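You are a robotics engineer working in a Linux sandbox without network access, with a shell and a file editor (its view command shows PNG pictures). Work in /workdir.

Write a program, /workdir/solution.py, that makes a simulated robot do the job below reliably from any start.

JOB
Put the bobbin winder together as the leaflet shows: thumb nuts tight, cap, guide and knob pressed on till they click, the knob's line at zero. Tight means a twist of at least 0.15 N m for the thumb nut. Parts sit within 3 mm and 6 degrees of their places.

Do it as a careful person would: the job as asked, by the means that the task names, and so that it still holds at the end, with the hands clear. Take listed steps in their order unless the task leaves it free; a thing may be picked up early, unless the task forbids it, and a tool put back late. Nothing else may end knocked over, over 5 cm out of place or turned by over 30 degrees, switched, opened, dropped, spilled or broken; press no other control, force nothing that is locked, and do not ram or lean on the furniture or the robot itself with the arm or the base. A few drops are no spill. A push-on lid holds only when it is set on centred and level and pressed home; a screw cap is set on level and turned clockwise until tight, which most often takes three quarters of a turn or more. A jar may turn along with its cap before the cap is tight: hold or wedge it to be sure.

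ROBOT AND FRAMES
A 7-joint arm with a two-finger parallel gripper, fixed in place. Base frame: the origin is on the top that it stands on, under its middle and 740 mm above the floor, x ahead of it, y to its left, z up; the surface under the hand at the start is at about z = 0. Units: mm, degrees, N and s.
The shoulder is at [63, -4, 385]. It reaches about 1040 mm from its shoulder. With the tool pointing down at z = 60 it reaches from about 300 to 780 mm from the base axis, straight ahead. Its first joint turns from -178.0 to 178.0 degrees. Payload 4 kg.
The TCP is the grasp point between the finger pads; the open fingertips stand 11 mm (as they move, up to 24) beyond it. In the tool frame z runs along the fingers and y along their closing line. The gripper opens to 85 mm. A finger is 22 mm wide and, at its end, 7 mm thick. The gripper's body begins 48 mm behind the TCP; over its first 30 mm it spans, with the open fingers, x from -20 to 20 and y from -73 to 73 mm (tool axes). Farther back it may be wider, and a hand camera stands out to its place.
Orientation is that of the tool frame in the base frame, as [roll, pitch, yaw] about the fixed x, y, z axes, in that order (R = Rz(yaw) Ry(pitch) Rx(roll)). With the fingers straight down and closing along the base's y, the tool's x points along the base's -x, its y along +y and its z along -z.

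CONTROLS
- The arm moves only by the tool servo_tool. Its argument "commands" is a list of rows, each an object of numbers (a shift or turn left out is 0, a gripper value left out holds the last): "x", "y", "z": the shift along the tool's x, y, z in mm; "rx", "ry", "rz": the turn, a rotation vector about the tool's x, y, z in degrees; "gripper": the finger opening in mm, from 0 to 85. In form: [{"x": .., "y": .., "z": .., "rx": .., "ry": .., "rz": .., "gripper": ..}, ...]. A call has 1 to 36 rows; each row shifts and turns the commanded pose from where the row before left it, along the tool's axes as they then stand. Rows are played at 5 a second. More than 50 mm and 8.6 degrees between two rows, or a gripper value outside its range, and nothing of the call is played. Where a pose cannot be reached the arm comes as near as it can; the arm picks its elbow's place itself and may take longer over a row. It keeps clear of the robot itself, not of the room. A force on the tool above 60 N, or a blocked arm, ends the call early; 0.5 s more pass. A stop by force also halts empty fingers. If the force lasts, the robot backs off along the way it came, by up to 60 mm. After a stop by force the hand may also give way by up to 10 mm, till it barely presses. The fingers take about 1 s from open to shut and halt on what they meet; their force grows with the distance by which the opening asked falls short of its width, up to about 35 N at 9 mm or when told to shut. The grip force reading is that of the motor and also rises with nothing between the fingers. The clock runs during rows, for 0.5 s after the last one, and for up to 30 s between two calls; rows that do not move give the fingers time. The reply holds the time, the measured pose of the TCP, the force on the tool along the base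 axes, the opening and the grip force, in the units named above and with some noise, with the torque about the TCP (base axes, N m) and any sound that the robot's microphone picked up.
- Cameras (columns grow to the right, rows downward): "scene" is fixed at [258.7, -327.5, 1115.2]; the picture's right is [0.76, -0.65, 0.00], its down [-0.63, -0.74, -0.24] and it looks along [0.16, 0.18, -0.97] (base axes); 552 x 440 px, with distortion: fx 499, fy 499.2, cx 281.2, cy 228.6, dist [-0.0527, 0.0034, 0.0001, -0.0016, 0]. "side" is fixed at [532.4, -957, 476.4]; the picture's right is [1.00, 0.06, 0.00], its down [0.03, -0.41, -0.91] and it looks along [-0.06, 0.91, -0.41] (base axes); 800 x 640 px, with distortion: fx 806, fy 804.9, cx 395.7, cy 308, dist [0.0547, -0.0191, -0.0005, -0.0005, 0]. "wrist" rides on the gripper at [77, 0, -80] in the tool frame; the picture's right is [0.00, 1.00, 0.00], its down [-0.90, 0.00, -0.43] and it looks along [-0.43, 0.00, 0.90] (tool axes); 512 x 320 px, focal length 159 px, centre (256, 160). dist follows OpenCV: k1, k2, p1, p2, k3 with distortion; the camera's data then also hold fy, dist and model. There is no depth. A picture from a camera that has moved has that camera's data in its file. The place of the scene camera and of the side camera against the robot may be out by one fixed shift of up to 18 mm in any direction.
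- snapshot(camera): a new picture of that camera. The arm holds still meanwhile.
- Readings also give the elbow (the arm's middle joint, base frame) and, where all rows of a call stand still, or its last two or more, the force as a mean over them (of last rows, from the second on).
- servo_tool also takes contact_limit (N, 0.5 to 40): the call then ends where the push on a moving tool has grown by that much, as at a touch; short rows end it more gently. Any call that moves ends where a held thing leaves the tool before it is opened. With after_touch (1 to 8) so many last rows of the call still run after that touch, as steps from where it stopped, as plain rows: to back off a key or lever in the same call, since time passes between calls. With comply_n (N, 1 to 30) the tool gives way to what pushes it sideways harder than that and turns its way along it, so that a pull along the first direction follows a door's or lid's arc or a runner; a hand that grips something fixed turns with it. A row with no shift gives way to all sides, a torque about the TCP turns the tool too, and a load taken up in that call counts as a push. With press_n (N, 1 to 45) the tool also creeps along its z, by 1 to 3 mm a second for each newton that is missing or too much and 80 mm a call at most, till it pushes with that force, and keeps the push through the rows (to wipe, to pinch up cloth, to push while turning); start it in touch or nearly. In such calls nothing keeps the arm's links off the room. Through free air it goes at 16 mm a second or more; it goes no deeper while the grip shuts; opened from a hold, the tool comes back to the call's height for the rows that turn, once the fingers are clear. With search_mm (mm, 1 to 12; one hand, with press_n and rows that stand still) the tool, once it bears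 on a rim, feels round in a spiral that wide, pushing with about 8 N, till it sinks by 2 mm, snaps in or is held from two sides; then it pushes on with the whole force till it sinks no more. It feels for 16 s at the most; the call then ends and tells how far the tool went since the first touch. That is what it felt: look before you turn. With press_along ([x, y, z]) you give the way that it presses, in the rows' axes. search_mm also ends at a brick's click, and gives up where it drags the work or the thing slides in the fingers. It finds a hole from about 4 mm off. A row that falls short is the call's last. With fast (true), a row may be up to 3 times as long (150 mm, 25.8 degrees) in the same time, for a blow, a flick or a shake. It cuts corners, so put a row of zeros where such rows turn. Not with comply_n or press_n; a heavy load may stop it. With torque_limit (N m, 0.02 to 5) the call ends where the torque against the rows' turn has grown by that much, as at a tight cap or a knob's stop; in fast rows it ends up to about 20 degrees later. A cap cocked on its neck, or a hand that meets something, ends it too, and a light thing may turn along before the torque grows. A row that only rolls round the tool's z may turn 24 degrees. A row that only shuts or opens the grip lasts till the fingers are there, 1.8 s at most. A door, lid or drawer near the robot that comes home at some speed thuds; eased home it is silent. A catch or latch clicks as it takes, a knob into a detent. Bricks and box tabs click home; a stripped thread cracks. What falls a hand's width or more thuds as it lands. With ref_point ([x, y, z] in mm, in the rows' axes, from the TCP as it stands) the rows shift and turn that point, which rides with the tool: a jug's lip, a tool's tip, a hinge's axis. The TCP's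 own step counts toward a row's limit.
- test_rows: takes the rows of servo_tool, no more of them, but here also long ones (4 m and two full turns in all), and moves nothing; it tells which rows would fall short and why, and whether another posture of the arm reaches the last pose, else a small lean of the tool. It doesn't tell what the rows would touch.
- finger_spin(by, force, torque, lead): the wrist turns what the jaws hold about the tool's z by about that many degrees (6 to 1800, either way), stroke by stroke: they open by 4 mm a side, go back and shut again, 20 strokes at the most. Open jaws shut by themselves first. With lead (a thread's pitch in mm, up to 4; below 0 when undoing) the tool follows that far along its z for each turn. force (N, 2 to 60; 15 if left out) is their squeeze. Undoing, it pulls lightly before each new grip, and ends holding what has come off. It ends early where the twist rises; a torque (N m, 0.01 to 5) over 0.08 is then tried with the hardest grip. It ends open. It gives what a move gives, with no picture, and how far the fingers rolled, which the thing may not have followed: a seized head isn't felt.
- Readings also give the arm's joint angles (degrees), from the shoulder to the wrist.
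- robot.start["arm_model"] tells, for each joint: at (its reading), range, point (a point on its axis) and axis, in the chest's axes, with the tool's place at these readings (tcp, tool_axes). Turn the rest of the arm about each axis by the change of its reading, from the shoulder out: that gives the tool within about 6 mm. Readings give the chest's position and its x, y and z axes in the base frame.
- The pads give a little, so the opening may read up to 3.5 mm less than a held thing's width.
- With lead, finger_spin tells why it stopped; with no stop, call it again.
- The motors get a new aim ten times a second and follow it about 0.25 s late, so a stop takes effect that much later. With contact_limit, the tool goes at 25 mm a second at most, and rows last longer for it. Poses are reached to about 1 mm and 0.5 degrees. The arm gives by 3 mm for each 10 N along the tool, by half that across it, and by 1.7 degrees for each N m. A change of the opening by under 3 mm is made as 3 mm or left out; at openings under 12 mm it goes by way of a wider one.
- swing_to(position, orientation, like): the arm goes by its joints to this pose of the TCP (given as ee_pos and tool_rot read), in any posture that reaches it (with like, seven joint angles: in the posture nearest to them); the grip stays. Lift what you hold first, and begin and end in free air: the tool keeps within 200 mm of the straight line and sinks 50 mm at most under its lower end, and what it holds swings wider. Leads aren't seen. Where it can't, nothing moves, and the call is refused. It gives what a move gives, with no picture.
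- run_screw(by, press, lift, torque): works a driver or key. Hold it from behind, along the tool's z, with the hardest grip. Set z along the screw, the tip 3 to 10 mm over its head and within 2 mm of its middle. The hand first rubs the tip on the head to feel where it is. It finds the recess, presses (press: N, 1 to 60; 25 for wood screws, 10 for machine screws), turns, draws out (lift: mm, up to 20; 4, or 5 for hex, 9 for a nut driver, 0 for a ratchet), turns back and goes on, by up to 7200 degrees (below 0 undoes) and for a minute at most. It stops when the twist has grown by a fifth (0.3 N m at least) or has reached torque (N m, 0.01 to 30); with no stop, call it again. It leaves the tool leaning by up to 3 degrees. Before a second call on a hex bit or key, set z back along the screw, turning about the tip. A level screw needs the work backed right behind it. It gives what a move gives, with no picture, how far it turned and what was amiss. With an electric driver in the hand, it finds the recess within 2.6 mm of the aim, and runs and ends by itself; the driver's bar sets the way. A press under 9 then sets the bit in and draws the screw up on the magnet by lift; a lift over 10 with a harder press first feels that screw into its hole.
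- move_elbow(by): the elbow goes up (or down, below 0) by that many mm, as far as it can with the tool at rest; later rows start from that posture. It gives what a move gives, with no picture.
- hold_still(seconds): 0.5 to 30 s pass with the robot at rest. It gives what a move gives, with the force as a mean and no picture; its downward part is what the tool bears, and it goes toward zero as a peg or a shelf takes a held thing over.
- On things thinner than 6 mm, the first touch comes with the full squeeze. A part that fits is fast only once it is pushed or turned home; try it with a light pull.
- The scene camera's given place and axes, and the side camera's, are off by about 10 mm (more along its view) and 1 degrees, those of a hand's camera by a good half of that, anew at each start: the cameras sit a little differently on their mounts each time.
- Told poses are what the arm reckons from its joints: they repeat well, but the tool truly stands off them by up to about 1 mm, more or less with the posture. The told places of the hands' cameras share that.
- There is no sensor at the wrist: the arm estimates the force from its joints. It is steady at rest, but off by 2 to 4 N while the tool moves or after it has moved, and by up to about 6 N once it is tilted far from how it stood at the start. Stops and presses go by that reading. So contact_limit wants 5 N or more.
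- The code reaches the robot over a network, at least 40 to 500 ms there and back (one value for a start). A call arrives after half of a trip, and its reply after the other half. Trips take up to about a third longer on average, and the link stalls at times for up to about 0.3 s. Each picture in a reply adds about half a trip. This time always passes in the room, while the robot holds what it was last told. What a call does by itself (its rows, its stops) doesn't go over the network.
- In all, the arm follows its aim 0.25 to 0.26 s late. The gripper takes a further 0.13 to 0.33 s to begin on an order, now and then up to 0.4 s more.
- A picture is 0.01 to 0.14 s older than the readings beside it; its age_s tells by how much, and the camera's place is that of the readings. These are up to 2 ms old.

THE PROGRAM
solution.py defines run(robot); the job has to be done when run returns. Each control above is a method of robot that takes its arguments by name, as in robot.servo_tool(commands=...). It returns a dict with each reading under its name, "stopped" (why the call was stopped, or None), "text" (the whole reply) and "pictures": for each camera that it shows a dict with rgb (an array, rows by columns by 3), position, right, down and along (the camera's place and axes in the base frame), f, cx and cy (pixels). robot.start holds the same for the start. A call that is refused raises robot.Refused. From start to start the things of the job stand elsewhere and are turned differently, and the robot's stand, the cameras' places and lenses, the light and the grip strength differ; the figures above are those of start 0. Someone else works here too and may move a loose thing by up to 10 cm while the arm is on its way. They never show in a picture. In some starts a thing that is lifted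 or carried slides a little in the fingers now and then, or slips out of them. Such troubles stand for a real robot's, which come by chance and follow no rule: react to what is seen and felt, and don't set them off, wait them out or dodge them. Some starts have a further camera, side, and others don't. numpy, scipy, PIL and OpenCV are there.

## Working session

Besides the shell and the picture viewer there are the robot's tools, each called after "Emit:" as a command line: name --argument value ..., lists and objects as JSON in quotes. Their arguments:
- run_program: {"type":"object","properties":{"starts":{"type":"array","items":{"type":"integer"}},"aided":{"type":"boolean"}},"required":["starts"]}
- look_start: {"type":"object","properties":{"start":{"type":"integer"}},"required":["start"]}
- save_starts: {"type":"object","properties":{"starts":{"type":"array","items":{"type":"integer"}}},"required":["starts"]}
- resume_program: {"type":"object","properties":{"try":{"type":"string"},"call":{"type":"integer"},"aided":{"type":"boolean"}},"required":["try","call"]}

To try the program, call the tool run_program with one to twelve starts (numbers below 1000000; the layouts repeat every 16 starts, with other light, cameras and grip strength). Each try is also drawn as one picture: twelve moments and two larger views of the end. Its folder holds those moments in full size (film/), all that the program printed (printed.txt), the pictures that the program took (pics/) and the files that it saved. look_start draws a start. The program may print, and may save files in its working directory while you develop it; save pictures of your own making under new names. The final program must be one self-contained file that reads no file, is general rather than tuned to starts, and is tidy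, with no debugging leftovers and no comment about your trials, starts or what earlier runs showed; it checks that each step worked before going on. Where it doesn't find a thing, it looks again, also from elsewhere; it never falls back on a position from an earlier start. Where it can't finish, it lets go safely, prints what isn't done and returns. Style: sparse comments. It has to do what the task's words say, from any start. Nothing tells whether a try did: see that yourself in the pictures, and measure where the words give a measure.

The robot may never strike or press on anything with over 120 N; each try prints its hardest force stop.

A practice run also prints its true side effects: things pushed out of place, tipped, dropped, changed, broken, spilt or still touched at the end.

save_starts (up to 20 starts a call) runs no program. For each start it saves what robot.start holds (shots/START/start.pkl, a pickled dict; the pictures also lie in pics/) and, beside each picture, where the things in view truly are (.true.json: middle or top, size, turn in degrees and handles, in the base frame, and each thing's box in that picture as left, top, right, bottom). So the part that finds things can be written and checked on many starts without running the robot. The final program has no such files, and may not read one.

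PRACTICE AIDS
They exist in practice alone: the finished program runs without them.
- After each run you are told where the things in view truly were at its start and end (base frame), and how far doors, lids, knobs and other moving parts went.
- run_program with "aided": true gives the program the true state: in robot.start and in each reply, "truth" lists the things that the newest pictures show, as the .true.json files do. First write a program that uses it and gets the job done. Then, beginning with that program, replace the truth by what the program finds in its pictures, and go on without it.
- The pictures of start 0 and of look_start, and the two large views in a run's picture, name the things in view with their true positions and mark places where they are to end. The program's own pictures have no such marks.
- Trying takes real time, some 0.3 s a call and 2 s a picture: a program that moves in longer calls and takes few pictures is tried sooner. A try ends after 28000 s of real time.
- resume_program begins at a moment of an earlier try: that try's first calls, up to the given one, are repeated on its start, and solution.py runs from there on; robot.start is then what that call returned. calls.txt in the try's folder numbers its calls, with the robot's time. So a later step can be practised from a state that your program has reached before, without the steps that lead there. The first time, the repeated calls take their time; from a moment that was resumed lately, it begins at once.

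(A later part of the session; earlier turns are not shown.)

```bash
cd /workdir && ls -la . src runs && wc -l src/*.py && cat build.py tail_dev.py
```

```text
.:
total 10368
drwxr-xr-x 10 agent agent     4096 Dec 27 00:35 .
drwxr-xr-x 22 root  root      4096 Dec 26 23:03 ..
drwx------  3 agent agent     4096 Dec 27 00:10 .config
drwxr-xr-x  2 agent agent     4096 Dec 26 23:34 __pycache__
-rw-r--r--  1 agent agent     2582 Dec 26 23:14 ba.py
-rw-r--r--  1 agent agent 10334313 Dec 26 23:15 ba0.pkl
-rw-r--r--  1 agent agent      450 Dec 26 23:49 build.py
-rw-r--r--  1 agent agent     2933 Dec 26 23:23 dev.py
-rw-r--r--  1 agent agent      664 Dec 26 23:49 fake.py
-rw-r--r--  1 agent agent      618 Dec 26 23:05 mont.py
drwxr-xr-x  2 agent agent     4096 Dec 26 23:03 pics
-rw-r--r--  1 agent agent      946 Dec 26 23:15 rc.py
drwxr-xr-x 31 agent agent     4096 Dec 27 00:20 runs
drwxr-xr-x 38 agent agent     4096 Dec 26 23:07 shots
-rw-r--r--  1 agent agent    85105 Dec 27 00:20 solution.py
drwxr-xr-x  2 agent agent     4096 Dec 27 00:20 src
drwxr-xr-x  3 agent agent     4096 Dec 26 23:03 start0
-rw-r--r--  1 agent agent    19526 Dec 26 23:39 sv.pkl
-rw-r--r--  1 agent agent     1456 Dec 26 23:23 t1.py
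-rw-r--r--  1 agent agent      964 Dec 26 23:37 t10.py
-rw-r--r--  1 agent agent     1420 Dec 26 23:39 t11.py
-rw-r--r--  1 agent agent     1404 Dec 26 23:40 t12.py
-rw-r--r--  1 agent agent     1604 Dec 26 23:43 t13.py
-rw-r--r--  1 agent agent     1784 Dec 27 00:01 t14.py
-rw-r--r--  1 agent agent      898 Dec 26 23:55 t15.py
-rw-r--r--  1 agent agent      270 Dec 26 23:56 t16.py
-rw-r--r--  1 agent agent     1197 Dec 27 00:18 t17.py
-rw-r--r--  1 agent agent      798 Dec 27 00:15 t18.py
-rw-r--r--  1 agent agent      592 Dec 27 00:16 t19.py
-rw-r--r--  1 agent agent      370 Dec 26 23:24 t2.py
-rw-r--r--  1 agent agent      173 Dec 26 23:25 t3.py
-rw-r--r--  1 agent agent     1372 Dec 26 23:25 t4.py
-rw-r--r--  1 agent agent     4421 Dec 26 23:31 t5.py
-rw-r--r--  1 agent agent     1001 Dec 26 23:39 t6.py
-rw-r--r--  1 agent agent       27 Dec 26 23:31 t7.py
-rw-r--r--  1 agent agent      649 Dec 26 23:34 t8.py
-rw-r--r--  1 agent agent      944 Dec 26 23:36 t9.py
-rw-r--r--  1 agent agent     2823 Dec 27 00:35 tail_dev.py
-rw-r--r--  1 agent agent      771 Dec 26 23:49 tail_survey.py
-rw-r--r--  1 agent agent      858 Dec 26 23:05 tr.py
drwxr-xr-x  2 agent agent     4096 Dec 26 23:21 v
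-rw-r--r--  1 agent agent      702 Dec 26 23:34 x_survey.py
-rw-r--r--  1 agent agent     4214 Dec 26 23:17 xl.py

runs:
total 124
drwxr-xr-x 31 agent agent 4096 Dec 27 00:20 .
drwxr-xr-x 10 agent agent 4096 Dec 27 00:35 ..
drwxr-xr-x  3 agent agent 4096 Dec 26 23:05 002_start7
drwxr-xr-x  4 agent agent 4096 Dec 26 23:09 004_start0
drwxr-xr-x  4 agent agent 4096 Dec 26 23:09 005_start0
drwxr-xr-x  4 agent agent 4096 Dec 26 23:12 006_start0
drwxr-xr-x  4 agent agent 4096 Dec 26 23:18 007_start0
drwxr-xr-x  4 agent agent 4096 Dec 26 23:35 008_start1
drwxr-xr-x  4 agent agent 4096 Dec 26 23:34 008_start10
drwxr-xr-x  4 agent agent 4096 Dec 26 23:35 008_start11
drwxr-xr-x  4 agent agent 4096 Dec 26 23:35 008_start12
drwxr-xr-x  4 agent agent 4096 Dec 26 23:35 008_start2
drwxr-xr-x  4 agent agent 4096 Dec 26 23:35 008_start3
drwxr-xr-x  4 agent agent 4096 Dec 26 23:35 008_start4
drwxr-xr-x  4 agent agent 4096 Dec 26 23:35 008_start5
drwxr-xr-x  4 agent agent 4096 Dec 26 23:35 008_start6
drwxr-xr-x  4 agent agent 4096 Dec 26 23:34 008_start7
drwxr-xr-x  4 agent agent 4096 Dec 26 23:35 008_start8
drwxr-xr-x  4 agent agent 4096 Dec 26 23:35 008_start9
drwxr-xr-x  4 agent agent 4096 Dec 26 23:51 009_start0
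drwxr-xr-x  4 agent agent 4096 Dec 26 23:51 009_start7
drwxr-xr-x  4 agent agent 4096 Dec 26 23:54 010_start1
drwxr-xr-x  4 agent agent 4096 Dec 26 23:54 010_start10
drwxr-xr-x  4 agent agent 4096 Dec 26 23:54 010_start13
drwxr-xr-x  4 agent agent 4096 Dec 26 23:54 010_start15
drwxr-xr-x  4 agent agent 4096 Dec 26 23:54 010_start2
drwxr-xr-x  4 agent agent 4096 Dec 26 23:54 010_start3
drwxr-xr-x  4 agent agent 4096 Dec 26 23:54 010_start4
drwxr-xr-x  4 agent agent 4096 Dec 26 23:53 010_start5
drwxr-xr-x  4 agent agent 4096 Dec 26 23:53 010_start6
drwxr-xr-x  4 agent agent 4096 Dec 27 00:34 011_start3

src:
total 108
drwxr-xr-x  2 agent agent  4096 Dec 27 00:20 .
drwxr-xr-x 10 agent agent  4096 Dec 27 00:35 ..
-rw-r--r--  1 agent agent  1735 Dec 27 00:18 a_base.py
-rw-r--r--  1 agent agent  6613 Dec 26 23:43 b_shapes.py
-rw-r--r--  1 agent agent  7365 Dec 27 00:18 c_models.py
-rw-r--r--  1 agent agent 10272 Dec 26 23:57 d_vision.py
-rw-r--r--  1 agent agent 12483 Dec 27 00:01 e_finding.py
-rw-r--r--  1 agent agent 13701 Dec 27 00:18 f_arm.py
-rw-r--r--  1 agent agent  6559 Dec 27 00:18 g_bench.py
-rw-r--r--  1 agent agent  5357 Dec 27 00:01 h_scout.py
-rw-r--r--  1 agent agent 10249 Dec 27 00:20 i_grasps.py
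-rw-r--r--  1 agent agent  7958 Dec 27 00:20 j_job.py
   69 src/a_base.py
  130 src/b_shapes.py
  128 src/c_models.py
  206 src/d_vision.py
  243 src/e_finding.py
  263 src/f_arm.py
  130 src/g_bench.py
  111 src/h_scout.py
  205 src/i_grasps.py
  160 src/j_job.py
 1645 total
import glob,sys,re
def build(tail=None,final=False):
    s='\n\n'.join(open(f).read() for f in sorted(glob.glob('/workdir/src/*.py')))
    if final: s=''.join(l for l in s.splitlines(True) if '#DBG' not in l)
    if tail: s+=open(tail).read()
    compile(s,'solution.py','exec'); open('/workdir/solution.py','w').write(s); print(len(s.splitlines()),'lines')
if __name__=='__main__':
    a=sys.argv[1]
    build(None,True) if a=='final' else build(a)


import pickle,os,glob,time,traceback
np.set_printoptions(precision=2,suppress=True,linewidth=200)
LOG=[]; JOB=[]; CALLS=open('trace.txt','w')
def trace(hand,name,a):
    r=hand.reply; extra={k:v for k,v in a.items() if k not in('commands','position','orientation','like')}
    head=[l for l in r['text'].splitlines() if not l.startswith(('time:','ee_pos','tool_rot','contact_force','moment','finger_gap','gripper_force','joint angles','elbow','chest','joints allow','mean force'))]
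    print(r['time'],name,len(a.get('commands',[])),extra,r['ee_pos'],'F',r['contact_force'],'M',r['moment'],'gap',r['finger_gap'],r['gripper_force'],r['stopped'],head,file=CALLS,flush=True)
def keep(hand,picture):
    j=JOB[0]
    LOG.append(dict(picture=picture,tool=hand.tool,gap=hand.gap,time=hand.reply['time'],step=len(STEPS)-len(j.bench.steps),hold=None if j.part is None else j.hold))
def state_of(job):
    b=job.bench
    return dict(start=job.start0,time=job.hand.reply['time'],mount=job.hand.mount,wood=job.hand.wood,home=job.scout.home,outline=b.outline,housing=b.housing,leaflet=b.leaflet,rack=b.rack,
      parts=[({k.name:v for k,v in p.options.items()},p.racked,p.kind.name) for p in b.parts],mounted=[(k.name,p) for k,p in b.mounted],done=len(STEPS)-len(b.steps))
def checkpoint(job):
    job.hand.wait(); s=state_of(job); pickle.dump(s,open(f"state_{s['time']:07.1f}.pkl",'wb'))
def restore(robot):
    t=robot.start['time']; folder=open('/workdir/resume.txt').read().strip()
    f=min(glob.glob(f'/workdir/runs/{folder}/state_*.pkl'),key=lambda f:abs(float(f[-11:-4])-t)); s=pickle.load(open(f,'rb')); print('resume',f,t)
    class R: start=s['start']
    job=Job(R); h,b=job.hand,job.bench; h.robot=robot; h.note(robot.start); h.mount=s['mount']; h.view.pose=h.view.told@h.mount; job.start0=s['start']
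    b.outline,b.housing,b.leaflet,b.rack=s['outline'],s['housing'],s['leaflet'],s['rack']
    for o,r,n in s['parts']:
        p=Part({KINDS[k]:v for k,v in o.items()},r); p.kind=KINDS[n]; b.parts.append(p)
    b.mounted=[(KINDS[k],p) for k,p in s['mounted']]; b.steps=STEPS[s['done']:]
    return job
def run(robot):
    if robot.start['time']>0: job=restore(robot)
    else: job=Job(robot); job.start0=dict(robot.start)
    JOB.append(job); keep(job.hand,job.start0['pictures']['wrist'])
    import builtins; out=open('log.txt','w'); quiet=builtins.print
    def both(*a,**k):
        if 'file' in k: return quiet(*a,**k)
        quiet(*a,file=out,flush=True)
        if not str(a[0]).startswith('   ') and (not LOUD or 0): pass
    LOUD=False; globals()['print']=both
    try: job.assemble()
    except Exception: print(traceback.format_exc()); quiet(traceback.format_exc()[-600:])
    quiet('left',len(job.bench.steps),'cpu',round(time.process_time()))
    pickle.dump((LOG,state_of(job)),open('views.pkl','wb'))
```

```bash
cd /workdir && cat src/a_base.py src/b_shapes.py src/c_models.py
```

```text
"""Assembles the bobbin winder in the order of its leaflet.

Parts are found by fitting their outlines to the hand camera's pictures. Lengths are in mm, angles
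in degrees, and poses are 4 x 4 matrices in the base frame unless their name says otherwise.
"""
import copy
import itertools

import cv2
import numpy as np
from scipy.optimize import least_squares, linear_sum_assignment
from scipy.spatial import cKDTree
from scipy.spatial.transform import Rotation

UP = np.array([0.0, 0.0, 1.0])
inv = np.linalg.inv
norm = np.linalg.norm


class Trouble(Exception):
    """A step did not work out."""


class NoWay(Trouble):
    """The arm has no free way to a pose."""


def turn(vector):
    return Rotation.from_rotvec(np.radians(vector)).as_matrix()


def turn_of(matrix):
    return Rotation.from_matrix(matrix[:3, :3]).as_rotvec(degrees=True)


def frame(position=(0, 0, 0), rotation=None, yaw=0.0):
    pose = np.eye(4)
    pose[:3, :3] = turn([0, 0, yaw]) if rotation is None else rotation
    pose[:3, 3] = position
    return pose


def shifted(pose, by):
    return frame(pose[:3, 3] + by, pose[:3, :3])


def nudged(pose, step):
    return frame(pose[:3, 3] + step[:3], turn(step[3:]) @ pose[:3, :3])


def apply(pose, points):
    return np.asarray(points, float) @ pose[:3, :3].T + pose[:3, 3]


def heading(vector):
    return np.degrees(np.arctan2(vector[1], vector[0]))


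def wrap(angle):
    return (angle + 180) % 360 - 180


def lean_of(pose):
    return np.degrees(np.arccos(np.clip(pose[2, 2], -1, 1)))


def pointing_down(yaw, tilt=0.0):
    """Tool axes with the camera toward yaw, leaning about the closing line; tilt > 0 lifts it."""
    return turn([0, 0, yaw]) @ np.diag([1.0, -1.0, -1.0]) @ turn([0, tilt, 0])
# ---------------------------------------------------------------- shapes

class Piece:
    """A convex solid between two level rings. edges: 'all', 'outline', 'top outline' or 'none'."""

    def __init__(self, low, high, smooth, edges):
        self.low, self.high, self.smooth, self.edges = low, high, smooth, edges
        sides = np.cross(np.roll(low + high, -1, 0) - low - high, high - low)
        self.normals = np.vstack([sides / norm(sides, axis=1)[:, None], -UP, UP])
        self.offsets = (self.normals * np.vstack([low, low[0], high[0]])).sum(1)
        self.middle = (low + high).mean(0) / 2
        self.radius = norm(np.vstack([low, high]) - self.middle, axis=1).max()
        self.above = self.below = None

    def segments(self, eye):
        """The edges that show from eye, as starts, ends and whether they lie on the outline."""
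        front = self.normals @ eye > self.offsets
        side, before = front[:-2], np.roll(front[:-2], 1)
        top = (self.above.normals @ eye > self.above.offsets)[:-2] if self.above else front[-1]
        sharp = self.edges == 'all'
        groups = [(self.high, np.roll(self.high, -1, 0), side, top, sharp and not self.above),
                  (self.low, self.high, side, before, sharp and not self.smooth),
                  (self.low, np.roll(self.low, -1, 0), side, front[-2], sharp)]
        count = {'none': 0, 'top outline': 1}.get(self.edges, 2 if self.below else 3)
        for start, end, a, b, creases in groups[:count]:
            keep = (a | b) if creases else (a ^ b)
            yield start[keep], end[keep], (a ^ b)[keep]


def circle(radius, z, at=(0, 0), sides=32):
    angles = np.arange(sides) * 2 * np.pi / sides
    return np.c_[at[0] + radius * np.cos(angles), at[1] + radius * np.sin(angles), np.full(sides, z)]


def rectangle(x0, x1, y0, y1, z):
    return np.array([[x0, y0, z], [x1, y0, z], [x1, y1, z], [x0, y1, z]], float)


def lathe(*profile, at=(0, 0), edges='outline'):
    """A turned solid from (radius, height) pairs, bottom first."""
    pieces = [Piece(circle(r0, z0, at), circle(r1, z1, at), True, edges)
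              for (r0, z0), (r1, z1) in zip(profile, profile[1:]) if z1 > z0]
    for lower, upper in zip(pieces, pieces[1:]):
        if np.allclose(lower.high, upper.low):
            lower.above, upper.below = upper, lower
    return pieces


def box(x0, x1, y0, y1, z0, z1, edges='all'):
    return [Piece(rectangle(x0, x1, y0, y1, z0), rectangle(x0, x1, y0, y1, z1), False, edges)]


def along(starts, ends, spacing):
    """Evenly spread points on segments, with the segment that each lies on."""
    lengths = norm(ends - starts, axis=1)
    total = np.cumsum(lengths)
    marks = np.arange(spacing / 2, total[-1], spacing) if len(total) else np.zeros(0)
    index = np.searchsorted(total, marks)
    share = 1 - (total[index] - marks) / lengths[index]
    return starts[index] + share[:, None] * (ends - starts)[index], index


class Shape:
    """Convex pieces, and closed lines such as the rims of holes on their faces."""

    def __init__(self, pieces, marks=(), spacing=4.0):
        self.pieces, self.marks, self.spacing = pieces, list(marks), spacing
        self.corners = np.vstack([ring for p in pieces for ring in (p.low, p.high)])
        self.middle = (self.corners.min(0) + self.corners.max(0)) / 2
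        self.radius = norm(self.corners - self.middle, axis=1).max()
        self.bounds = np.array([[*piece.middle, piece.radius] for piece in pieces])
        self._skin = None

    def contour(self, eye, spacing):
        groups = [g for piece in self.pieces for g in piece.segments(eye)]
        groups += [(m, np.roll(m, -1, 0), np.zeros(len(m), bool)) for m in self.marks]
        starts, ends, outline = (np.concatenate(column) for column in zip(*groups))
        points, index = along(starts, ends, spacing)
        tangents = (ends - starts)[index]
        return points, tangents / norm(tangents, axis=1)[:, None], outline[index]

    def hides(self, eye, points, shrink):
        """Which points the shape hides from eye."""
        hidden = np.zeros(len(points), bool)
        rays = points - eye
        lengths = norm(rays, axis=1)[:, None]
        middles, radii = self.bounds[:, :3] - eye, self.bounds[:, 3] - min(shrink, 0)
        ahead = np.clip(rays @ middles.T / lengths, 0, lengths)
        close = (middles ** 2).sum(1) - 2 * ahead * (rays @ middles.T) / lengths + ahead ** 2 < radii ** 2
        for number in np.nonzero(close.any(0))[0]:
            piece, near = self.pieces[number], np.nonzero(close[:, number] & ~hidden)[0]
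            rate = rays[near] @ piece.normals.T
            cut = (piece.offsets - shrink - piece.normals @ eye) / np.where(rate == 0, 1e-9, rate)
            enter = np.where(rate < 0, cut, 0).max(1)
            hidden[near] = enter < np.minimum(np.where(rate >= 0, cut, 1).min(1), 1)
        return hidden

    def skin(self):
        """Points spread over the surface, for checks of clearance."""
        if self._skin is None:
            points = []
            for p in self.pieces:
                centre = p.high.mean(0)
                rings = [p.low + (p.high - p.low) * s for s in self._steps(norm(p.high[0] - p.low[0]))]
                rings += [p.high + (centre - p.high) * s for s in self._steps(norm(p.high[0] - centre))[1:-1]]
                points += [along(r, np.roll(r, -1, 0), self.spacing)[0] for r in rings]
                points += [] if p.smooth else [p.low, p.high]
            self._skin = np.vstack(points)
        return self._skin

    def _steps(self, length):
        return np.linspace(0, 1, int(length / self.spacing) + 2)


def fingertip(gap):
    """How far the fingertips stand beyond the TCP at this opening."""
    return np.sqrt(57.1 ** 2 - (gap / 2 - 4.9) ** 2) - 32.2


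def hand_boxes(gap):
    """Fingers first, then linkage, body and cameras, as x0, x1, y0, y1, z0, z1 in the tool frame."""
    tip, y, wide = fingertip(gap), gap / 2, 58 + 0.18 * gap
    side = [(-11, 11, y, y + 7, tip - 38, tip), (-9, 9, y + 6, y + 14, tip - 44, tip - 6),
            (-14, 14, y + 1, y + 27, tip - 58, tip - 39),
            (-19, 19, min(y - 2, 10), max(y + 29, wide - 9), -66, tip - 52)]
    boxes = [b for x0, x1, y0, y1, z0, z1 in side
             for b in ((x0, x1, y0, y1, z0, z1), (x0, x1, -y1, -y0, z0, z1))]
    return np.array(boxes + [(-20, 20, -22, 22, -70, -48), (-21, 21, -wide, wide, -98, -62),
                             (-38, 38, -40, 40, -200, -88), (-57, -36, -22, 22, -124, -77),
                             (36, 99, -14, 14, -122, -79), (30, 85, -48, 48, -168, -130)], float)
# ---------------------------------------------------------------- the winder and its surroundings

DECK = 54.0
STUD, SPINDLE, PIVOT = (7.9, -36.0), (93.9, -38.0), (100.0, 36.0)
GUIDE_PIN, KNOB_PIN, CONE_PIN, SOCKET = (37.9, 32.0), (-72.1, -38.0), (-92.1, 32.0), (-27.1, 32.0)


def pin(at, radius, foot, top):
    return lathe((radius, foot), (radius, top - 0.6 * radius), (0.55 * radius, top), at=at)


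def square(half, z, at=(0, 0)):
    return rectangle(at[0] - half, at[0] + half, at[1] - half, at[1] + half, z)


def post(half, z0, z1, at=(0, 0), edges='all'):
    return [Piece(square(half, z0, at), square(half, z1, at), False, edges)]


def ring(radius, height, bore, edges='all'):
    return Shape(lathe((radius, 0), (radius, height), edges=edges), [circle(bore, height)])


def turned(*profile, bore):
    return Shape(lathe(*profile), [circle(bore, profile[-1][1])])


HOUSING = Shape(
    box(-129.5, 129.5, -69.5, 69.5, 0, 51.8, 'top outline') + box(-127, 127, -67, 67, 50, 53.8, 'none')
    + post(11.85, DECK, 77.1, SOCKET) + box(90.4, 109.6, 4.5, 47.5, DECK, 63.2)
    + pin(CONE_PIN, 3.85, DECK, 116.1) + pin(STUD, 2.7, DECK, 104) + pin(SPINDLE, 2.7, DECK, 84.3)
    + pin(PIVOT, 2.7, 63.2, 86.1) + pin((100, 12), 1.4, 63.2, 69.6)
    + [piece for at in (GUIDE_PIN, KNOB_PIN)
       for piece in pin(at, 2.7, DECK, 65.6) + lathe((6.3, DECK), (6.3, 55.1), at=at)],
    [square(6.2, 77.1, SOCKET)], spacing=5)

PEGS = {'disc': (170, 50), 'washer': (230, 110)}
RACK = Shape(box(-24.5, 254.5, -32, 32, 0, 12.5) + post(13, 12.5, 35.5)
             + [p for x in (50, 110, 170, 230) for p in lathe((5, 12.5), (5, 23.5), at=(x, 0), edges='none')],
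             [square(8.4, 35.5)], spacing=6)
FULL_RACK = Shape(RACK.pieces + [piece for name, radius in (('disc', 14.5), ('washer', 12.1)) for x in PEGS[name]
                                 for piece in lathe((radius, 24), (radius, 27), at=(x, 0))])


LEAFLET_SLOPE = 150 / 265
LEAFLET = Shape([Piece(rectangle(-210.5, 210.5, 3, 5, 4), rectangle(-210.5, 210.5, 150, 152, 265), False, 'outline'),
                 Piece(rectangle(-211, 211, 4, 192, 0), rectangle(-211, 211, 151, 154, 264), False, 'none')], spacing=12)
STAND = Shape(box(-90, 122, -130, 216, 67, 101) + lathe((111, 0), (111, 67))
              + lathe((55, 102), (55, 440), at=(60, 0)) + lathe((45, 102), (45, 800), at=(-50, 175)), spacing=8)


class Kind:
    """A sort of part, standing on z = 0 of its frame.

    period: the turn about z that leaves it the same, 0 if any does. square: it has flat sides to be
    taken by. tips: how far above its foot the fingertips go. flips: it is the same upside down.
    """

    def __init__(self, name, colour, shape, width, period=0, square=False, tips=1.5, flips=False):
        self.name, self.colour, self.shape, self.width = name, colour, shape, width
        self.period, self.square, self.tips, self.flips = period, square, tips, flips
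        self.height = shape.corners[:, 2].max()
        core = max(shape.pieces, key=lambda piece: np.ptp(np.vstack([piece.low, piece.high]), axis=0).prod())
        self.centre = core.middle
        self.core = np.vstack([core.middle + (np.vstack([core.low, core.high]) - core.middle) * s for s in (0.5, 0.75)])
        self.usual = 'lying' if name in ('guide', 'mast') else 'upright'
        self.stances = {} if name == 'mast' else {'upright': np.eye(3)}
        if not flips:
            self.stances['inverted'] = turn([180, 0, 0])
        if self.height > 0.4 * width:
            self.stances['lying'] = min((turn([0, angle, 0]) for angle in np.arange(80, 100.1, 0.5)),
                                        key=lambda rotation: self.resting(rotation)[2, 3] + (rotation @ self.centre)[2])

    def resting(self, rotation, at=(0, 0, 0)):
        """The pose, so turned, with its centre over a point and its lowest corner level with it."""
        offset = np.r_[(rotation @ self.centre)[:2], (self.shape.corners @ rotation[2]).min()]
        return frame(np.asarray(at) - offset, rotation)

    def flipped(self, pose):
        return pose @ frame(self.height * UP, turn([180, 0, 0]))


PLAIN = ('black', 'grey', 'white')
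NOSE = np.array([[37.2, -7.3, 0], [51.5, -2.8, 0], [51.5, 2.8, 0], [37.2, 7.3, 0]])
WIRE = [piece for s in (1, -1) for piece in box(*sorted((11 * s, 59 * s)), -1.5, 1.5, 21.5, 24.5, 'outline')
        + lathe((7.5, 21.5), (7.5, 24.5), at=(66 * s, 0))]
KINDS = {kind.name: kind for kind in (
    Kind('base', 'green', ring(16.35, 9.5, 3.1), 33, flips=True),
    Kind('washer', 'red', ring(12.1, 3, 4, 'outline'), 25, tips=-2, flips=True),
    Kind('disc', 'grey', ring(14.5, 3, 3.8, 'outline'), 30, tips=-2, flips=True),
    Kind('spring', 'black', turned((10, 0), (10, 2), (9, 2), (9, 13.8), (10, 13.8), (10, 15.8), bore=3.7), 20,
         flips=True),
    Kind('nut', 'yellow', turned((7.4, 0), (7.4, 4.3), (12.1, 4.3), (12.1, 12.9), (11, 13.8), bore=3), 24.5, tips=3),
    Kind('collar', 'black', ring(14.15, 9.7, 3.1), 29, flips=True),
    Kind('bobbin', 'grey', turned((12.7, 0), (12.7, 0.8), (5, 0.8), (5, 10.1), (12.7, 10.1), (12.7, 10.9), bore=3.1),
         25, tips=0.5, flips=True),
    Kind('cap', 'blue', turned((7.75, 0), (7.75, 12.7), (5.6, 16), bore=5.55), 16),
    Kind('lever', 'red', Shape(box(-10.8, 37.2, -7.85, 7.85, 0, 9.8) + [Piece(NOSE + 2.3 * UP, NOSE + 7.7 * UP, False, 'all')],
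                               [circle(3.3, 9.8), circle(2.3, 9.8, (24, 0))]), 16, 360, True, flips=True),
    Kind('guide', 'white', Shape(lathe((7.3, 0), (7.3, 14.6), (5.1, 18.4), (7.3, 22.1), (7.3, 25.4), (5, 27.2)),
                                 [circle(2.7, 0)]), 15, tips=2),
    Kind('knob', 'black', Shape(lathe((14.25, 0), (14.25, 16), (13.3, 17.6)), [rectangle(1, 13, -1.6, 1.6, 17.9)]),
         28.5, 360),
    Kind('pad', 'grey', ring(26.7, 8.5, 3.9), 54, flips=True),
    Kind('holder', 'yellow', turned((13.25, 0), (10.8, 41.5), bore=4.2), 24, tips=18),
    Kind('cone', 'purple', turned((26.3, 0), (26.3, 7.5), (23.9, 7.5), (19.7, 81.7), (14.3, 88.6), (11.2, 88.6),
                                  (10.75, 100), bore=8), 43, tips=50),
    Kind('mast', 'grey', Shape(post(5.9, 0, 150)), 12, 90, True, tips=118, flips=True),
    Kind('bar', 'green', Shape(post(10.85, 0, 26.6) + WIRE), 22, 180, True, tips=4))}


class Step:
    """Where a part goes in the housing's frame; entry is the top of the pin or socket that takes it."""

    def __init__(self, name, at, seat, entry, fit='loose', yaw=0.0):
        self.kind, self.entry, self.fit = KINDS[name], entry, fit
        self.seat = frame([*at, seat], yaw=yaw)
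        self.hover = 25.0


STEPS = [Step('base', STUD, 54, 104), Step('washer', STUD, 64, 104), Step('disc', STUD, 67, 104),
         Step('disc', STUD, 70, 104), Step('washer', STUD, 73, 104), Step('spring', STUD, 76, 104),
         Step('nut', STUD, 92, 104, 'screw'),
         Step('collar', SPINDLE, 54, 84.3), Step('bobbin', SPINDLE, 64, 84.3), Step('cap', SPINDLE, 75, 84.3, 'click'),
         Step('lever', PIVOT, 63.2, 86.1, yaw=-90), Step('nut', PIVOT, 73.2, 86.1, 'screw'),
         Step('guide', GUIDE_PIN, 55.1, 65.6, 'click'), Step('knob', KNOB_PIN, 55.1, 65.6, 'click', yaw=180),
         Step('pad', CONE_PIN, 54, 116.1), Step('holder', CONE_PIN, 63, 116.1), Step('cone', CONE_PIN, 63, 116.1),
         Step('mast', SOCKET, 54, 77.1), Step('bar', SOCKET, 186, 204)]
```

```bash
cd /workdir && cat src/d_vision.py
```

```text
# ---------------------------------------------------------------- pictures

def camera_pose(picture):
    axes = np.stack([picture['right'], picture['down'], picture['along']], 1)
    return frame(picture['position'], Rotation.from_matrix(axes).as_matrix())


def sample(image, pixels, border=cv2.BORDER_REPLICATE):
    flat = pixels.reshape(-1, 2).astype(np.float32)
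    width = 1024
    grid = np.resize(flat, (len(flat) // width + 1, width, 2))
    values = cv2.remap(image, grid, None, cv2.INTER_LINEAR, borderMode=border)
    return values.reshape(-1, *image.shape[2:])[:len(flat)].reshape(pixels.shape[:-1] + image.shape[2:])


def tint_of(rgb):
    """Red and blue against green, which light and shade leave nearly alone."""
    logs = np.log(cv2.GaussianBlur(np.asarray(rgb)[..., :3].astype(np.float32), (0, 0), 0.8) + 8)
    return np.stack([logs[..., 0] - logs[..., 1], logs[..., 2] - logs[..., 1]], -1)


class View:
    """A picture from the hand's camera; tints are taken against that of the bench."""

    def __init__(self, picture, mount, tool, gap, wood):
        self.told = camera_pose(picture)
        self.pose = self.told @ mount
        self.tool, self.gap = tool, gap
        self.focal, self.centre = picture['f'], np.array([picture['cx'], picture['cy']]) - 0.5
        self.rgb = np.asarray(picture['rgb'])[..., :3].astype(np.float32)
        self.size = np.array(self.rgb.shape[1::-1])
        self.smooth = cv2.GaussianBlur(self.rgb, (0, 0), 0.5)
        self.tint, self.light = tint_of(self.rgb) - np.float32(wood), self.smooth.mean(-1)
        deeper, across = self.tint @ np.float32([0.45, -0.89]), self.tint @ np.float32([0.89, 0.45])
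        self.wood = np.hypot(np.where(deeper > 0, deeper / 0.19, deeper / 0.11), across / 0.095) < 1
        self.colours = {}
        self.hand = Shape([piece for bounds in hand_boxes(gap)[:10] for piece in box(*bounds)])
        self.covered = cv2.dilate(self.mask([(self.hand, tool)]), np.ones((5, 5))) > 0

    def mask(self, things):
        image = np.zeros(self.light.shape, np.uint8)
        for shape, pose in things:
            for piece in shape.pieces:
                corners = self.project(apply(pose, np.vstack([piece.low, piece.high])))
                cv2.fillConvexPoly(image, cv2.convexHull((corners * 8).round().astype(np.int32)), 1, shift=3)
        return image

    def coloured(self, name):
        if not self.colours:
            red, blue, wood = self.tint[..., 0], self.tint[..., 1], self.wood.astype(np.float32)
            usual = np.median(self.light[self.wood]) if self.wood.any() else self.light.mean()
            near, weight = (cv2.blur(image, (41, 41)) for image in (self.light * wood, wood))
            light = self.light * (weight + 0.01) / (near + 0.01 * usual)
            plain = (blue > 0.13) & (blue < 0.45) & (red > -0.3) & (red < 0.1)
            self.colours = {'red': (red > 0.27) & (blue > -0.12), 'green': (red < -0.27) & (blue < 0.33),
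                            'blue': (blue > 0.45) & (red < -0.12), 'purple': (blue > 0.42) & (red > -0.08),
                            'yellow': (blue < -0.27) | ((light > 1.3) & (blue < 0.1) & ~self.wood),
                            'black': plain & (light < 0.62), 'grey': plain & (light > 0.45),
                            'white': plain & (light > 0.85), 'plain': plain}
        return self.colours[name]

    def share(self, mask, points):
        return sample(mask.astype(np.float32), self.project(points)).mean()

    def moved(self, tool):
        """The same camera with the hand elsewhere, to tell what it would show."""
        view = copy.copy(self)
        view.pose, view.tool = tool @ inv(self.tool) @ self.pose, tool
        return view

    def cutout(self):
        """The same view with no edges but those of the bare bench."""
        view = copy.copy(self)
        view.smooth = cv2.GaussianBlur(self.wood.astype(np.float32), (0, 0), 1)[..., None] * np.float32([60, 60])
        return view

    @property
    def eye(self):
        return self.pose[:3, 3]

    def project(self, points):
        local = (points - self.eye) @ self.pose[:3, :3]
        return local[..., :2] / np.maximum(local[..., 2:], 1.0) * self.focal + self.centre

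    def on_level(self, pixels, z):
        """Where the rays through these pixels meet the level z."""
        flat = (np.asarray(pixels, float) - self.centre) / self.focal
        rays = np.concatenate([flat, np.ones_like(flat[..., :1])], -1) @ self.pose[:3, :3].T
        return self.eye + rays * (z - self.eye[2]) / np.minimum(rays[..., 2:], -1e-3)

    def grain(self, point):
        """The size of a pixel at this point."""
        return max((point - self.eye) @ self.pose[:3, 2], 1.0) / self.focal

    def shows(self, points, others=(), border=3, shrink=-1.5):
        pixels = self.project(points)
        seen = ((pixels > border) & (pixels < self.size - 1 - border)).all(-1)
        columns, rows = pixels[seen].round().astype(int).T
        hand = [(self.hand, self.tool)] if self.covered[rows, columns].any() else []
        for shape, pose in [*hand, *others]:
            back, index = inv(pose), np.nonzero(seen)[0]
            if len(index):
                seen[index] = ~shape.hides(apply(back, self.eye), apply(back, points[index]), shrink)
        return seen


class Outline:
    """The visible edges of a shape in one view."""

    def __init__(self, view, shape, pose, others=(), step=1.5):
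        self.view = view
        eye = apply(inv(pose), view.eye)
        points, tangents, outer = shape.contour(eye, step * view.grain(apply(pose, shape.middle)))
        clear = ~shape.hides(eye, points, 0.12)
        points, tangents, outer = points[clear], tangents[clear], outer[clear]
        seen = view.shows(apply(pose, points), others)
        self.share = seen.mean() if len(seen) else 0.0
        self.points, self.outer = points[seen], outer[seen]
        run = self.pixels(pose, tangents[seen] * 0.1) - self.pixels(pose)
        self.normals = run[:, ::-1] * [1, -1] / np.maximum(norm(run, axis=1), 1e-9)[:, None]

    def pixels(self, pose, offset=0.0):
        return self.view.project(apply(pose, self.points + offset))

    def contrast(self, pixels, normals, half):
        a, b = (sample(self.view.smooth, pixels + s * normals) for s in (half, -half))
        return norm(a - b, axis=-1) / (2 * half) / (norm(a + b, axis=-1) / 2 + 40)

    def strength(self, poses, half):
        """For each pose, how well edges in the picture back each point up, summed."""
        points = np.einsum('kij,nj->kni', poses[:, :3, :3], self.points) + poses[:, None, :3, 3]
        value = self.contrast(self.view.project(points), self.normals, half)
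        return (value / (value + 0.054 / half)).sum(1)

    def find(self, pose, reach):
        """The nearest strong edge across each point: its pixel and a weight, 0 where there is none."""
        offsets = np.arange(-reach - 0.5, reach + 0.51, 0.25)
        base = self.pixels(pose)
        normals = self.normals[:, None]
        value = self.contrast(base[:, None] + offsets[:, None] * normals, normals, 0.6)
        middle = value[:, 2:-2]
        peaks = (middle >= value[:, 1:-3]) & (middle >= value[:, 3:-1]) & (middle > 0.025)
        liked = peaks * middle * np.exp(-(offsets[2:-2] / reach) ** 2)
        rows, best = np.arange(len(base)), liked.argmax(1) + 2
        left, top, right = (value[rows, best + k] for k in (-2, 0, 2))
        fine = np.clip(0.25 * (right - left) / np.maximum(2 * top - left - right, 1e-6), -0.3, 0.3)
        weight = (liked.max(1) > 0) * top / (top + 0.06)
        return base + (offsets[best] + fine)[:, None] * self.normals, weight

    def misses(self, pose, targets):
        return ((self.pixels(pose) - targets) * self.normals).sum(1)


def outlines(views, shape, pose, others=(), step=1.5):
    found = [Outline(view, shape, pose, others, step) for view in views]
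    return [outline for outline in found if len(outline.points) >= 4]


def best_shift(views, shape, pose, shifts, others=(), step=2.5, half=0.9):
    """The shift that lays the shape's edges best on those of the pictures, and its score."""
    lines = outlines(views, shape, pose, others, step)
    if not lines:
        return pose, 0.0
    poses = np.repeat(pose[None], len(shifts), 0)
    poses[:, :3, 3] += shifts
    score = sum(line.strength(poses, half) for line in lines) / sum(len(line.points) for line in lines)
    return poses[score.argmax()], score.max()


def level_grid(reach, step):
    ticks = np.arange(-(reach // step), reach // step + 1) * step
    return np.array([(x, y, 0) for x in ticks for y in ticks if np.hypot(x, y) <= reach + 1e-6])


def refine(views, shape, pose, slack, others=(), reaches=(2.5, 1.5, 1, 1), axes=np.eye(3), step=1.5,
           pivot=(0, 0, 0)):
    """Fits the pose to the pictures' edges; slack is the leeway of its six freedoms along axes.

    Returns the pose and the share of the edges that were found where they should be.
    """
    basis = np.kron(np.eye(2), axes) * np.asarray(slack, float)
    start, back = pose @ frame(pivot), inv(frame(pivot))
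    state, quality, lines = np.zeros(6), 0.0, []
    for number, reach in enumerate(reaches):
        if number < 2:
            lines = outlines(views, shape, pose, others, step)
        if not lines:
            break
        targets, weights = zip(*(line.find(pose, reach) for line in lines))
        weight = np.concatenate(weights)

        def misses(values):
            moved = nudged(start, basis @ values) @ back
            return np.concatenate([line.misses(moved, t) for line, t in zip(lines, targets)])

        miss = misses(state)
        slope = np.stack([(misses(state + d) - miss) / 0.01 if s else 0 * miss
                          for d, s in zip(np.eye(6) * 0.01, slack)], 1)
        change = np.zeros(6)
        for _ in range(4):
            w = 2 * weight / (1 + ((miss + slope @ change) / (0.35 * reach)) ** 2)
            change = -np.linalg.solve(slope.T @ (w[:, None] * slope) + np.eye(6), slope.T @ (w * miss) + state)
        state = state + change
        pose = nudged(start, basis @ state) @ back
        quality = np.mean(np.minimum(weight / 0.5, 1) * np.exp(-((miss + slope @ change) / 0.7) ** 2))
    return pose, quality
```

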